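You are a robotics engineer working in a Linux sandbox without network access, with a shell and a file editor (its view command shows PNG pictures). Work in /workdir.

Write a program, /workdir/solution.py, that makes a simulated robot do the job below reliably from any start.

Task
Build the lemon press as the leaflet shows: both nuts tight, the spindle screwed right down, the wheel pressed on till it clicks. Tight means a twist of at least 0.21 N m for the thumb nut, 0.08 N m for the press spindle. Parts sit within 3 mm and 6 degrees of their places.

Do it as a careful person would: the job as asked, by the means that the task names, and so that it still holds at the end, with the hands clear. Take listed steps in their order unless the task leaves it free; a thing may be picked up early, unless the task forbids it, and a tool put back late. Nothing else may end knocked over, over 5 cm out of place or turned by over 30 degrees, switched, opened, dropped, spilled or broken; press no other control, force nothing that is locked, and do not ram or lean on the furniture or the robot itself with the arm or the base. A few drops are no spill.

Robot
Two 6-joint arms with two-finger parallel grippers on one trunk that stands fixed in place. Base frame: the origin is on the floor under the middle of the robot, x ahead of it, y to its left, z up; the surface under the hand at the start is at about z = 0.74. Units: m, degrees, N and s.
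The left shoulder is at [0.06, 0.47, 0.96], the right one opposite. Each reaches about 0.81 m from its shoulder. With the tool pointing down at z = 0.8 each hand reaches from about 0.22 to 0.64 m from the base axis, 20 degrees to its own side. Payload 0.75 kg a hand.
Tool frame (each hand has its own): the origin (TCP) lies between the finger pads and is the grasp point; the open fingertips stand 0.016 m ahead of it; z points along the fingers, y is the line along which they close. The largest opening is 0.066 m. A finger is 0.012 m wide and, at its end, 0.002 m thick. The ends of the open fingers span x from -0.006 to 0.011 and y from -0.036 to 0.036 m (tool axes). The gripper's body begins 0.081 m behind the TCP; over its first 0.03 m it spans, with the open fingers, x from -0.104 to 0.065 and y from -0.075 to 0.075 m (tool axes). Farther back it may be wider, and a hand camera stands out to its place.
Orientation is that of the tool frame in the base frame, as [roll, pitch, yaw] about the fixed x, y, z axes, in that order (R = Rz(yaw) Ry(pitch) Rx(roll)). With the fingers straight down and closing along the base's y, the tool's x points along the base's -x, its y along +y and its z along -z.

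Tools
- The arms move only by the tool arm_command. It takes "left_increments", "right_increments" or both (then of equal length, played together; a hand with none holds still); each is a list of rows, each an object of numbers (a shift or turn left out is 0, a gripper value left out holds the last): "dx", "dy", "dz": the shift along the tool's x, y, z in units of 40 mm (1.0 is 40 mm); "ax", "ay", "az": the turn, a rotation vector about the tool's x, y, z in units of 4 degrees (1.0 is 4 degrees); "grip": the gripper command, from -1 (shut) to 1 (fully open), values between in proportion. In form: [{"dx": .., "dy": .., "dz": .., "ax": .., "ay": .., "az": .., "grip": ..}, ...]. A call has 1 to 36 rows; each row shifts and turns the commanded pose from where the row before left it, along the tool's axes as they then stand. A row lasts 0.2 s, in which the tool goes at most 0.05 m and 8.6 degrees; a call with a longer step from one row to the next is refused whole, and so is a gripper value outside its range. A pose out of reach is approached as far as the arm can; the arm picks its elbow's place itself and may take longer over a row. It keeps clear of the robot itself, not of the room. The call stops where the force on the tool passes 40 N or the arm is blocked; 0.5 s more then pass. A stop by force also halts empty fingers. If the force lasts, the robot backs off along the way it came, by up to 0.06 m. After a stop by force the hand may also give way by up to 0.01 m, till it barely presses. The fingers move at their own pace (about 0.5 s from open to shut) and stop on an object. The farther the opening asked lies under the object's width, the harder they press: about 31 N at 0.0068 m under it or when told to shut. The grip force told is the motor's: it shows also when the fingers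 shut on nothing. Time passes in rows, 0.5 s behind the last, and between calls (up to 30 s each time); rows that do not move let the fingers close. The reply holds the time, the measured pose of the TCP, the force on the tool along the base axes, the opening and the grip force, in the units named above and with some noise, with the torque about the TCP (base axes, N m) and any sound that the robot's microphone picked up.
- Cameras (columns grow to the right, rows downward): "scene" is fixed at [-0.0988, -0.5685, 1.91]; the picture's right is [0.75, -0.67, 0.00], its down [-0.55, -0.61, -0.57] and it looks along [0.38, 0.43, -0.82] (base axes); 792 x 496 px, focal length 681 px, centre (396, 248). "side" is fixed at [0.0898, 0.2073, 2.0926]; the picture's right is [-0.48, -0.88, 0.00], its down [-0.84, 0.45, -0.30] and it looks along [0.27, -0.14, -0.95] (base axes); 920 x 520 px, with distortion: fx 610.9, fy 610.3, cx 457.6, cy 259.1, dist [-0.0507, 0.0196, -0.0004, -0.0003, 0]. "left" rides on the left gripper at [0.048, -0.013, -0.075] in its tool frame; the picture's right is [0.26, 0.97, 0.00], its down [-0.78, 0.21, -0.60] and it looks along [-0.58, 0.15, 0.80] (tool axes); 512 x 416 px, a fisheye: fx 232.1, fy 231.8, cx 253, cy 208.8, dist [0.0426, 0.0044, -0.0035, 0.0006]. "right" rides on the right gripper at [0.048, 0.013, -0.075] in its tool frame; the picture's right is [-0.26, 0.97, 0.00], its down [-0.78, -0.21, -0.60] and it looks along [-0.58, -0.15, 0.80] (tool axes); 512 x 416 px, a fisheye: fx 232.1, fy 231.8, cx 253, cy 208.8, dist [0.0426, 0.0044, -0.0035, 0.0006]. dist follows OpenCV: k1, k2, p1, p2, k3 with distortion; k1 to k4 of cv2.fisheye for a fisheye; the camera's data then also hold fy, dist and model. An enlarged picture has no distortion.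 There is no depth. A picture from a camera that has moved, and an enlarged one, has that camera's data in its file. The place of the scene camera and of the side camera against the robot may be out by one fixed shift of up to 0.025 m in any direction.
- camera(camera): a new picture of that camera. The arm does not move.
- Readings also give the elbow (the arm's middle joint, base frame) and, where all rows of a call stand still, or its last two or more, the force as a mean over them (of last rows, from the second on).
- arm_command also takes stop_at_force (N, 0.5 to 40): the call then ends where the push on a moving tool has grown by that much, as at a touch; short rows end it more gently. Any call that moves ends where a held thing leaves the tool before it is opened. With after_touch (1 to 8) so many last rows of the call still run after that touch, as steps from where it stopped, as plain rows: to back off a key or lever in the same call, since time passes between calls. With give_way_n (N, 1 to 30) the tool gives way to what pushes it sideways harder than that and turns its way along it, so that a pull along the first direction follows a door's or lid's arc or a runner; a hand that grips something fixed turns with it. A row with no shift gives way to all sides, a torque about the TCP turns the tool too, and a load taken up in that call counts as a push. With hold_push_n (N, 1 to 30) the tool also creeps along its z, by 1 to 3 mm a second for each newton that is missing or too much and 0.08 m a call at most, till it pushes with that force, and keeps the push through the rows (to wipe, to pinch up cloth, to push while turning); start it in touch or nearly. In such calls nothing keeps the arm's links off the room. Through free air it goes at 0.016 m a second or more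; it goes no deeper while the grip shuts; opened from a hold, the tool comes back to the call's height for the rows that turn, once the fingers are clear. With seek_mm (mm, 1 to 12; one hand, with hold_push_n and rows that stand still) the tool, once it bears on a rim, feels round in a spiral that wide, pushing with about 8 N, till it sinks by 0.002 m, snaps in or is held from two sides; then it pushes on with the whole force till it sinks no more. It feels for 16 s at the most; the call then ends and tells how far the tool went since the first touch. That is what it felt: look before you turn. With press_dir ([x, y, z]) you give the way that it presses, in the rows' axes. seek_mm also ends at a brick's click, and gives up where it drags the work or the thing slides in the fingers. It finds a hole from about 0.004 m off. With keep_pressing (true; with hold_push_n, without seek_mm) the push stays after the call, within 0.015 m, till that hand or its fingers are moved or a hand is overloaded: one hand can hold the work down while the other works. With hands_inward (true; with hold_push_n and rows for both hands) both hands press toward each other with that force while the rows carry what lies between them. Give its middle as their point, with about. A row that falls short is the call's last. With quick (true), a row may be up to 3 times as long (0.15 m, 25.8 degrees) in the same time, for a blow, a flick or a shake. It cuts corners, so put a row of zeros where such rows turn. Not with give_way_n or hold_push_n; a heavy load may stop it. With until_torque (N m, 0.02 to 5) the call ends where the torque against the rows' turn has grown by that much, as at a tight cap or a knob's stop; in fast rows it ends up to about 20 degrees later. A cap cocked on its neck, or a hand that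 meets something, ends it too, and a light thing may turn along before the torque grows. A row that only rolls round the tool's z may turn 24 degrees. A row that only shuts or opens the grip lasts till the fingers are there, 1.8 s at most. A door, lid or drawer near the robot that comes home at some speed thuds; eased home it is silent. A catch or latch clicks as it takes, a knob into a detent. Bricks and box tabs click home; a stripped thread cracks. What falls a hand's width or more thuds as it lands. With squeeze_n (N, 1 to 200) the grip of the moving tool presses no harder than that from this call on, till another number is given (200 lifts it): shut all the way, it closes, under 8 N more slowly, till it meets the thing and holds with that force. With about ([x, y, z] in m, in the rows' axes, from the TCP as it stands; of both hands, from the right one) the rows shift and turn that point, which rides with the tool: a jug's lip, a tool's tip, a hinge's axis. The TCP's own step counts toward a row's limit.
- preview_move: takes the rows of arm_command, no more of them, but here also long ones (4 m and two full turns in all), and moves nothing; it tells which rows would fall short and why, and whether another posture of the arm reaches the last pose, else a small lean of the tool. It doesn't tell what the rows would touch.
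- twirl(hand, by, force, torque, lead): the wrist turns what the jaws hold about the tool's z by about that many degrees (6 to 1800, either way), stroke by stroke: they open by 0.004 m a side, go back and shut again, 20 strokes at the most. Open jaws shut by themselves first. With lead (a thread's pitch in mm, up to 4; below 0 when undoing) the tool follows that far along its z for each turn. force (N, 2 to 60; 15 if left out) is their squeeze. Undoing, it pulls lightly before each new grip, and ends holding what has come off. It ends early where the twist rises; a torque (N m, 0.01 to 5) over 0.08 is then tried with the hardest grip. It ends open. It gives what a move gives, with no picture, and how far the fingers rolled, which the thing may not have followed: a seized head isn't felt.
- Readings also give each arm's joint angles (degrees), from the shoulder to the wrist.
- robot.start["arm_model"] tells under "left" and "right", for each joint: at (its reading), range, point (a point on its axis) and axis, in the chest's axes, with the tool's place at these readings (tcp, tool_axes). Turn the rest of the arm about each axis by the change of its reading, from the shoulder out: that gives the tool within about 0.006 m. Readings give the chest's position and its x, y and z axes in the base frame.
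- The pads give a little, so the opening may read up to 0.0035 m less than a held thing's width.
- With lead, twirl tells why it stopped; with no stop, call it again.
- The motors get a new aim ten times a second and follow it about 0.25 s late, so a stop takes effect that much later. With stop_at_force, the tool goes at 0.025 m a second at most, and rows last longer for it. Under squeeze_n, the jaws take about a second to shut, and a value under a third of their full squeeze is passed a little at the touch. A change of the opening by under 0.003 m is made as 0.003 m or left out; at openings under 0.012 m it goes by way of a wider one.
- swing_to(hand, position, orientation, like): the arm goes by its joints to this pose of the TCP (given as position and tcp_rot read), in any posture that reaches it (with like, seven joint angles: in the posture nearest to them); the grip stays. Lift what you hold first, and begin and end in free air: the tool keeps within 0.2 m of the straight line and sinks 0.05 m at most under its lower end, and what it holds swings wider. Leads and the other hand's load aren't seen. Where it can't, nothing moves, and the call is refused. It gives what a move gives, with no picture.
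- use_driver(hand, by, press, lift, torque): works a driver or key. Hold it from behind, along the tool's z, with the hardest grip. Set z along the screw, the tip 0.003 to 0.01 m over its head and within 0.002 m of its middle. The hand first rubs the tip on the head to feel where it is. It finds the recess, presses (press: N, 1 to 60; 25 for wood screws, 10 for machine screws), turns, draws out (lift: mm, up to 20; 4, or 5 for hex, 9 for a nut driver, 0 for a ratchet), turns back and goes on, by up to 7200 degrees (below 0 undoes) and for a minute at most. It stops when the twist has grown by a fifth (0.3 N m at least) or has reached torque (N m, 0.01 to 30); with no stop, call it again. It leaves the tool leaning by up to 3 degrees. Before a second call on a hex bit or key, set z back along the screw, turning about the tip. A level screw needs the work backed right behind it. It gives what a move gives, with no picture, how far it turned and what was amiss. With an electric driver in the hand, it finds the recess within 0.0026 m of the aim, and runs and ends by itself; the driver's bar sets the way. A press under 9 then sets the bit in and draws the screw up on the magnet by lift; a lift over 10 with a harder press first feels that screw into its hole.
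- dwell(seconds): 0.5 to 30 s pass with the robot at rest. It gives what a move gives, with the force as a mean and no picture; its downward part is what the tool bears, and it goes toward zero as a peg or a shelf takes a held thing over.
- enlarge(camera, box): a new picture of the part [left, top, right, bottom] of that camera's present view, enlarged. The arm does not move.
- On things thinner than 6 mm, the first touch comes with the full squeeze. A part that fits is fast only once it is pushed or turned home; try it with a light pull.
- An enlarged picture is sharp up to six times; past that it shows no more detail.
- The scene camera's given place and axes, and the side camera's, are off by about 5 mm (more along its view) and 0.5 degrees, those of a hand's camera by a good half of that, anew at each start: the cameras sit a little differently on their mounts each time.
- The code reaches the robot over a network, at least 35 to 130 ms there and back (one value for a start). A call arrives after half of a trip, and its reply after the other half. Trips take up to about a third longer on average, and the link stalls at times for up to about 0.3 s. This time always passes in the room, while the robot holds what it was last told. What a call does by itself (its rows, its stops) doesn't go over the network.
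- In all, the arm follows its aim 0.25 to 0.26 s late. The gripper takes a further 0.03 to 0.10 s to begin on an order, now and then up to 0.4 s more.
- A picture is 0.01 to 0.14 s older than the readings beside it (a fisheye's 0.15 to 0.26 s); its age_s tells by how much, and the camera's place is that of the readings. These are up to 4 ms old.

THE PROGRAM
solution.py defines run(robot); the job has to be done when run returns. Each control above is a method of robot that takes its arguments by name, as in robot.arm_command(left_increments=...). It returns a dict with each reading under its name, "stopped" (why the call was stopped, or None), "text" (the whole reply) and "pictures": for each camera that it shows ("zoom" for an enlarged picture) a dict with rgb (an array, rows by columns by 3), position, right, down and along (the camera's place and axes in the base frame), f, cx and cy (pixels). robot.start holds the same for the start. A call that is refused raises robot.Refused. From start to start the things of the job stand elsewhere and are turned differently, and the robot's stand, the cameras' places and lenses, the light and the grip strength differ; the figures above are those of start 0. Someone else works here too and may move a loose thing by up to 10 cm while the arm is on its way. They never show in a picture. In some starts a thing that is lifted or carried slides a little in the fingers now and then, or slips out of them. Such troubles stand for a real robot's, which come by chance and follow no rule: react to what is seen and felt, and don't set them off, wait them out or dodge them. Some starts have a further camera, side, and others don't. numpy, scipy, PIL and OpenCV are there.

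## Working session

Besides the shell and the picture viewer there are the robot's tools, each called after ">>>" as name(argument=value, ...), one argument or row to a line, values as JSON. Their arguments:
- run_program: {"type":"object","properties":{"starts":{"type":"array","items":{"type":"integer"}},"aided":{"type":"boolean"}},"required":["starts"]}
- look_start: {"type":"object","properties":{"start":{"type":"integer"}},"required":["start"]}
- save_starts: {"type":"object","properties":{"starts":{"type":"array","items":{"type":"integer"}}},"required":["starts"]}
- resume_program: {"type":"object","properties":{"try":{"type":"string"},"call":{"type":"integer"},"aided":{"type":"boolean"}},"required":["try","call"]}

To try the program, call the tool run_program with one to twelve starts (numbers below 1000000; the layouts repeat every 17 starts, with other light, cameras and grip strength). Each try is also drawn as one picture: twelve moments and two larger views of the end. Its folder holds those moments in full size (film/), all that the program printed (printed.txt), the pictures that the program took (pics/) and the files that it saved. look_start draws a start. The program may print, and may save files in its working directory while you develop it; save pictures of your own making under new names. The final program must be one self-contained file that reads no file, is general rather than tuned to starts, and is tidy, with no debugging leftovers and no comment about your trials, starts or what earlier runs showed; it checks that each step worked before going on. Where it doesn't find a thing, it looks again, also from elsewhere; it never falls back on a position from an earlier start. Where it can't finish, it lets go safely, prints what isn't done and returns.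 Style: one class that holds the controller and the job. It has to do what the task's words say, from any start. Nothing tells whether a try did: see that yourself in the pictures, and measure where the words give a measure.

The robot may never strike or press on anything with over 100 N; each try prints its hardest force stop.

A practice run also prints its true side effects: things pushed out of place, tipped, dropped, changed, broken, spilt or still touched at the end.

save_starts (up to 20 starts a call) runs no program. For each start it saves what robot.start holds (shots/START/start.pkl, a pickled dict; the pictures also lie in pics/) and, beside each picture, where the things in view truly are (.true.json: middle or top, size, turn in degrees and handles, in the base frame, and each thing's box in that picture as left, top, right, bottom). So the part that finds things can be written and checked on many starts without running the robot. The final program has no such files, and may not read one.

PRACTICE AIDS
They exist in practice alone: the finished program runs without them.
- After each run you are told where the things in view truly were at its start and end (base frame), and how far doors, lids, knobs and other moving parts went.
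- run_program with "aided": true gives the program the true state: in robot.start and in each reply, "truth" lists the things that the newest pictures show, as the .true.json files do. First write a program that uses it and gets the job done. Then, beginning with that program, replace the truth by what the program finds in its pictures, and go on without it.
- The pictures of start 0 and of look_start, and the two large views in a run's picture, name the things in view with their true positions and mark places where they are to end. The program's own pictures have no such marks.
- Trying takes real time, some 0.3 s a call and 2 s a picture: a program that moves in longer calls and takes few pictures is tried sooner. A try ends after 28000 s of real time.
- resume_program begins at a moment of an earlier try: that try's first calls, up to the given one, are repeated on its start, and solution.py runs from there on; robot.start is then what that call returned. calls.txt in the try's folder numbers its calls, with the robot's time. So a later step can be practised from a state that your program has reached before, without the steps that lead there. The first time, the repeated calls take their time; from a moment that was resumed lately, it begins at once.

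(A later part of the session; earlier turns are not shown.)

View /workdir/v/b.png

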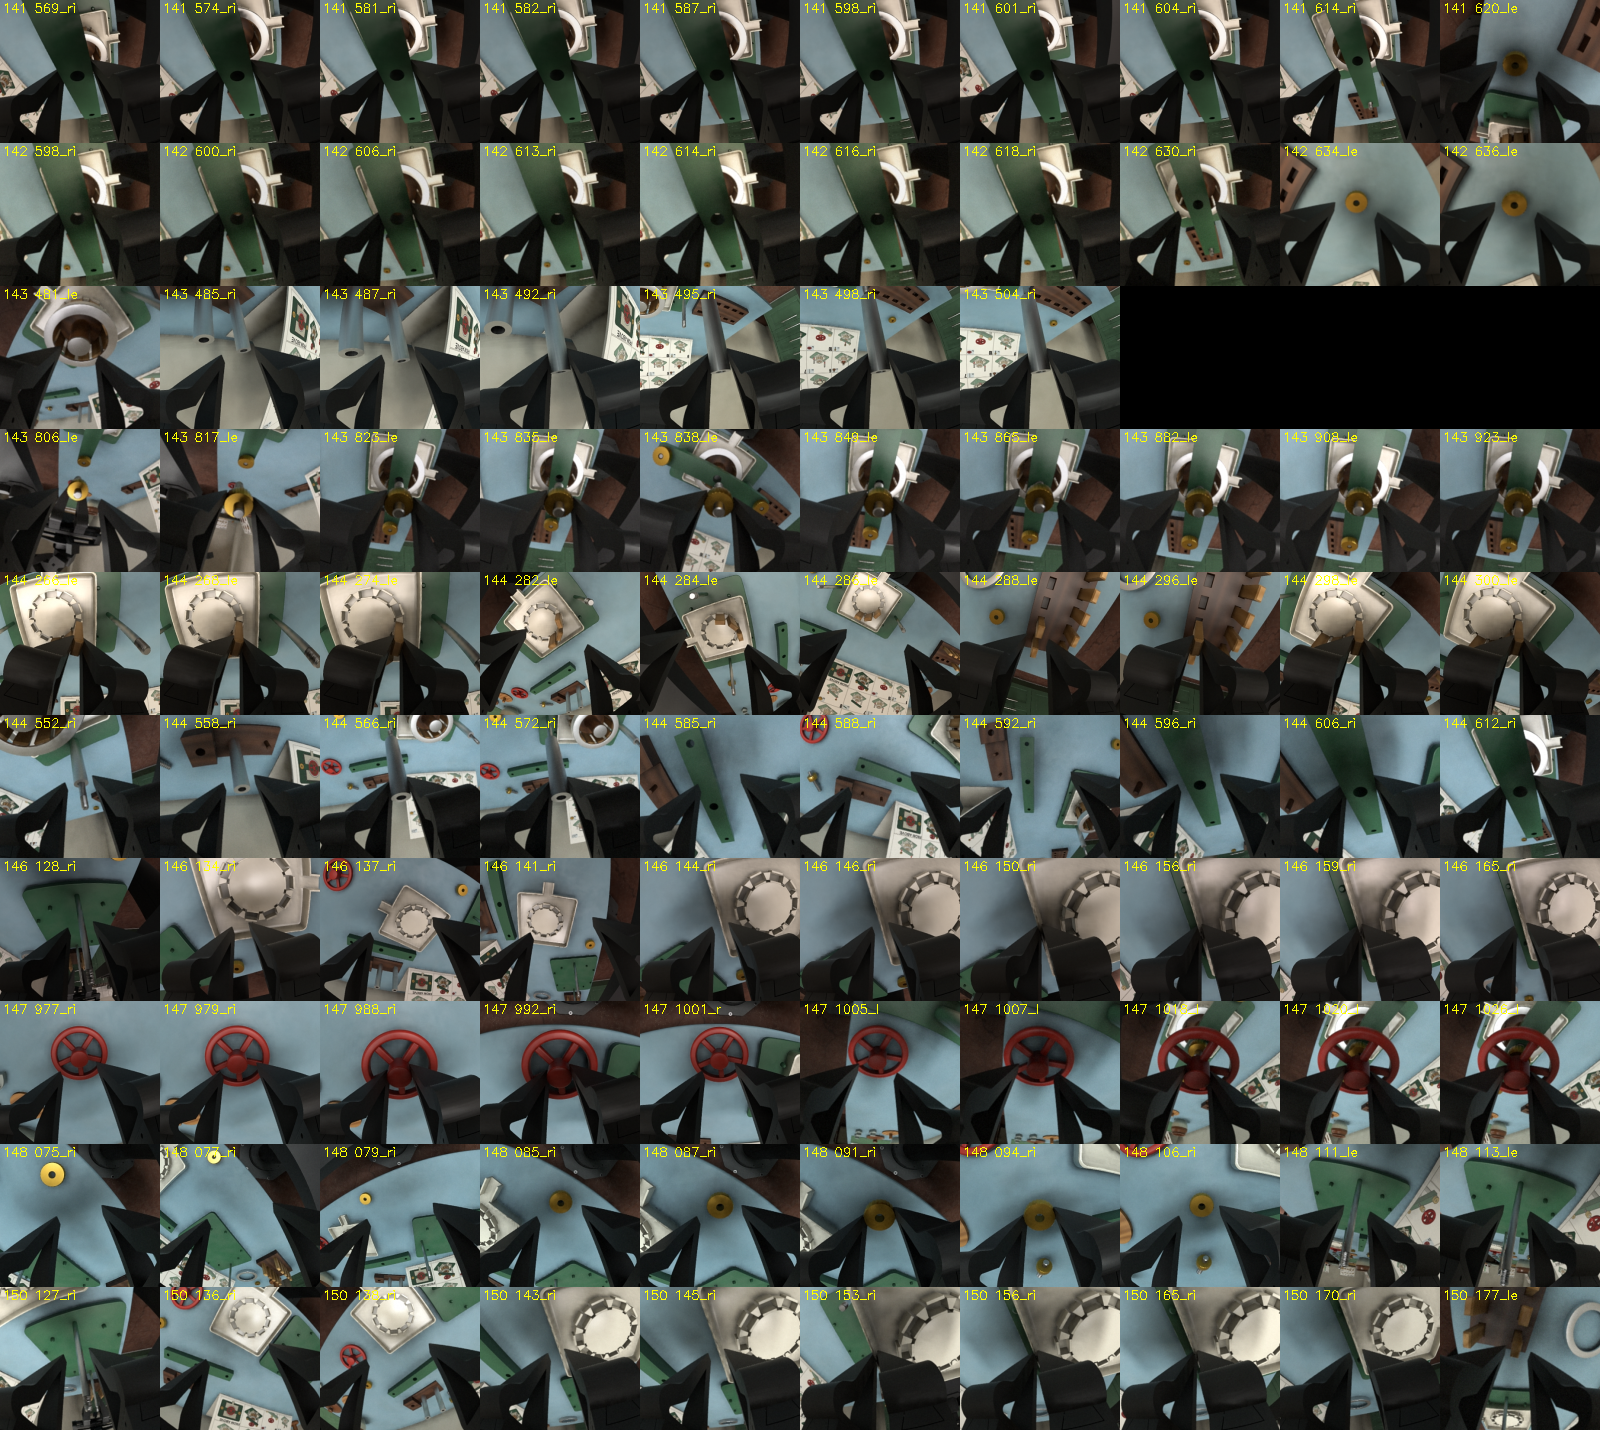

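View /workdir/v/a.png

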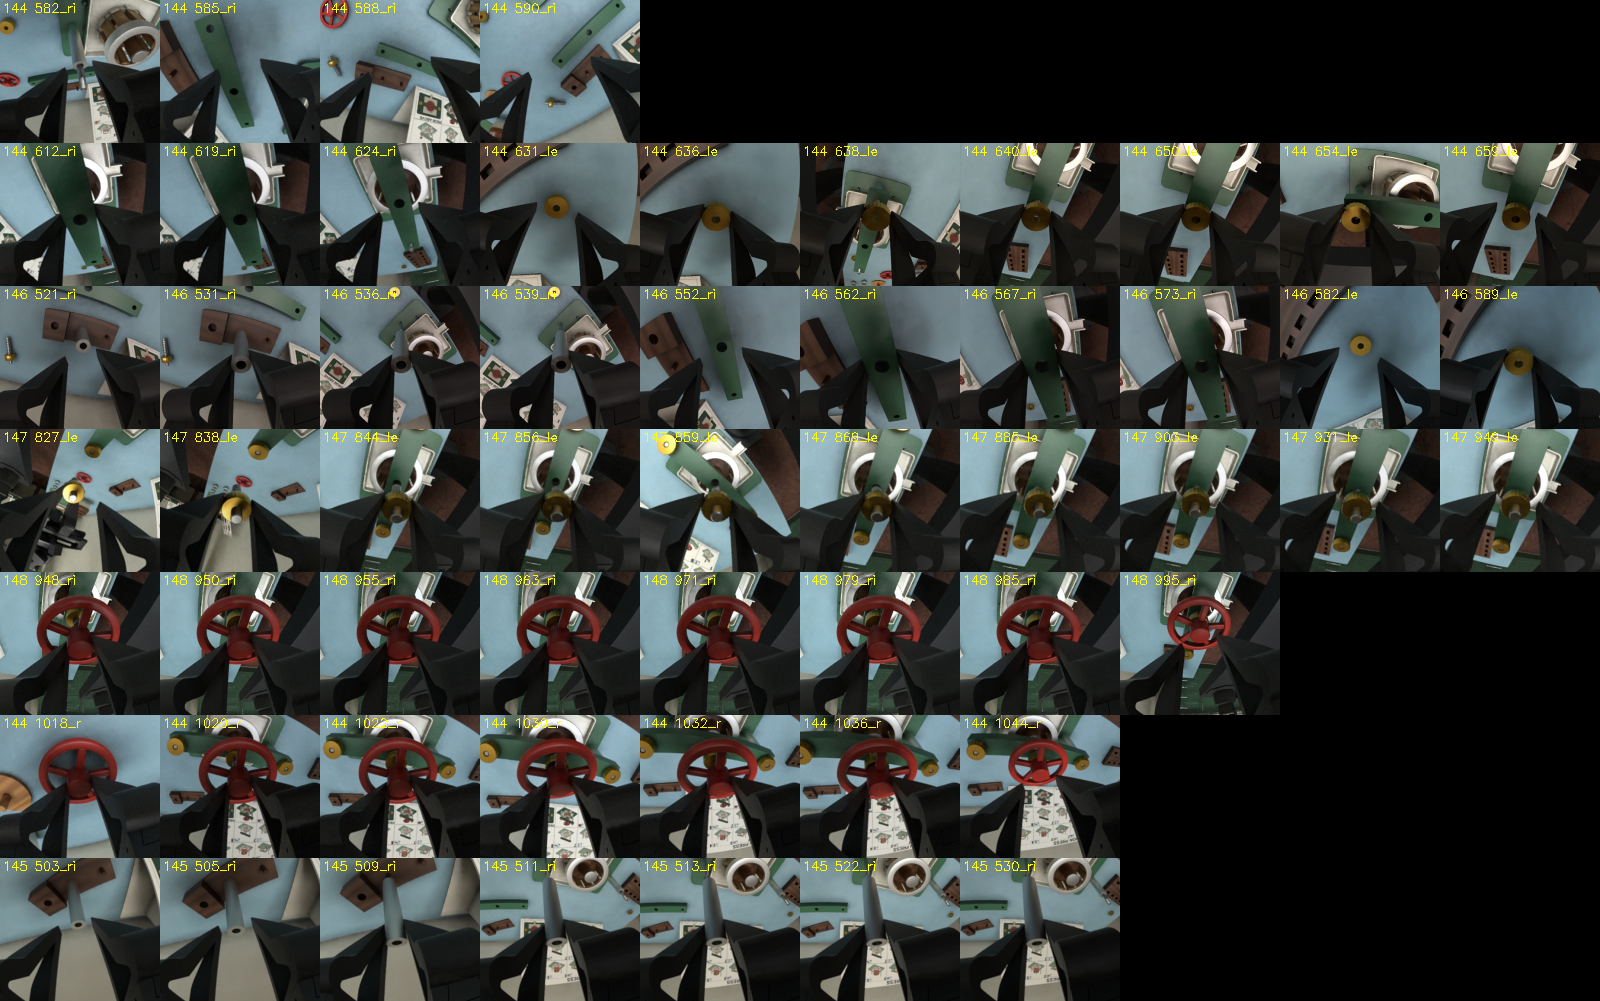

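```bash
cd /workdir; cmp solution.py runs/034_start150/solution.py && echo "identical to the file that was run"; grep -nE "^import|^from|^class |^def run|open\(|pickle|print\(|truth|TODO|debug" solution.py; grep -niE "#.*(trial|run |start [0-9])" solution.py | head; sed -n 1,14p solution.py; awk 'length>130' solution.py | wc -l
```

```text
identical to the file that was run
7:import contextlib
8:import itertools
9:from types import SimpleNamespace as Record
11:import cv2
12:import numpy as np
13:from scipy.ndimage import binary_erosion
14:from scipy.spatial import ConvexHull, cKDTree
15:from scipy.spatial.transform import Rotation
540:class PressBuilder:
2347:                print(f"The {arm.side} hand is not clear: {trouble}.")
2359:            print("The press is built.")
2361:            print(f"Stopped because {trouble}. Not done: {', '.join(name for name, _ in steps)}.")
2365:def run(robot):
"""Builds the lemon press with two arms.

Lengths are in millimetres and angles in degrees. A pose is a 4 x 4 matrix; a twist is a shift followed by a
rotation vector. The poses of all things and the arms' calibration form one Kalman filter, which is fed by
fitting the edges of each thing's shape to the cameras' pictures.
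"""
import contextlib
import itertools
from types import SimpleNamespace as Record

import cv2
import numpy as np
from scipy.ndimage import binary_erosion
from scipy.spatial import ConvexHull, cKDTree
0
```

```bash
cd /workdir && cmp solution.py final_033.py && echo identical && python3 -m py_compile solution.py && echo compiles && wc -l solution.py && grep -n "^class \|^def \|^import \|^from " solution.py && grep -n "open(\|pickle\|truth\|imwrite\|\.save(" solution.py | head
```

```text
identical
compiles
2366 solution.py
7:import contextlib
8:import itertools
9:from types import SimpleNamespace as Record
11:import cv2
12:import numpy as np
13:from scipy.ndimage import binary_erosion
14:from scipy.spatial import ConvexHull, cKDTree
15:from scipy.spatial.transform import Rotation
24:def shift(x=0.0, y=0.0, z=0.0):
30:def turn(axis, angle):
39:def on_table(x, y, yaw=0.0):
43:def yaw_of(pose):
47:def angle_between(a, b):
51:def length(vectors):
55:def unit(vectors):
59:def spread_out(points, count):
68:def place_points(pose, points):
72:def invert(pose):
79:def pose_of(twist):
85:def twist_between(start, end):
90:def adjoint(pose):
110:def link_poses(side, joints):
118:def tool_pose(side, joints):
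122:def joint_twists(side, joints):
129:def solve_joints(side, pose):
145:def leaning(side, point, tilt=0.0, twist=0.0):
163:def new_shape():
167:def circle(radius, centre=(0, 0), corners=72):
172:def rectangle(half_x, half_y, centre=(0, 0), rounding=0.0, corners=24):
177:def turned(outline, angle):
181:def at_height(outline, z):
185:def add_edge(shape, corners, spacing, radius=0.0):
198:def add_rim(shape, outline, z, spacing, radius=0.0):
202:def add_uprights(shape, outline, bottom, top, spacing):
207:def add_prism(shape, outline, bottom, top, colour):
211:def add_cylinder(shape, radius, bottom, top, colour, centre=(0, 0), spacing=None):
217:def add_ring(shape, inner, outer, bottom, top, colour, pieces=16):
223:def depth_in(planes, points):
229:def finish(shape, spacing=4.0):
258:def base_shape():
272:def pan_shape():
296:def rack_shape():
308:def stave_shape():
319:def hoop_shape():
328:def ram_shape():
339:def stand_shape():
351:def tube_shape():
359:def beam_shape():
371:def nut_shape():
382:def spindle_shape():
394:def wheel_shape():
404:def finger_shape(side):
422:def palm_shape(side):
466:def pinches(point, azimuths, tilts, width, bite, gap=7.0, use="carry", cost=0.0, frame=UPRIGHT):
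474:def wall_pinches(point, azimuths, tilts, width, bite, cost=0.0):
540:class PressBuilder:
2365:def run(robot):
```

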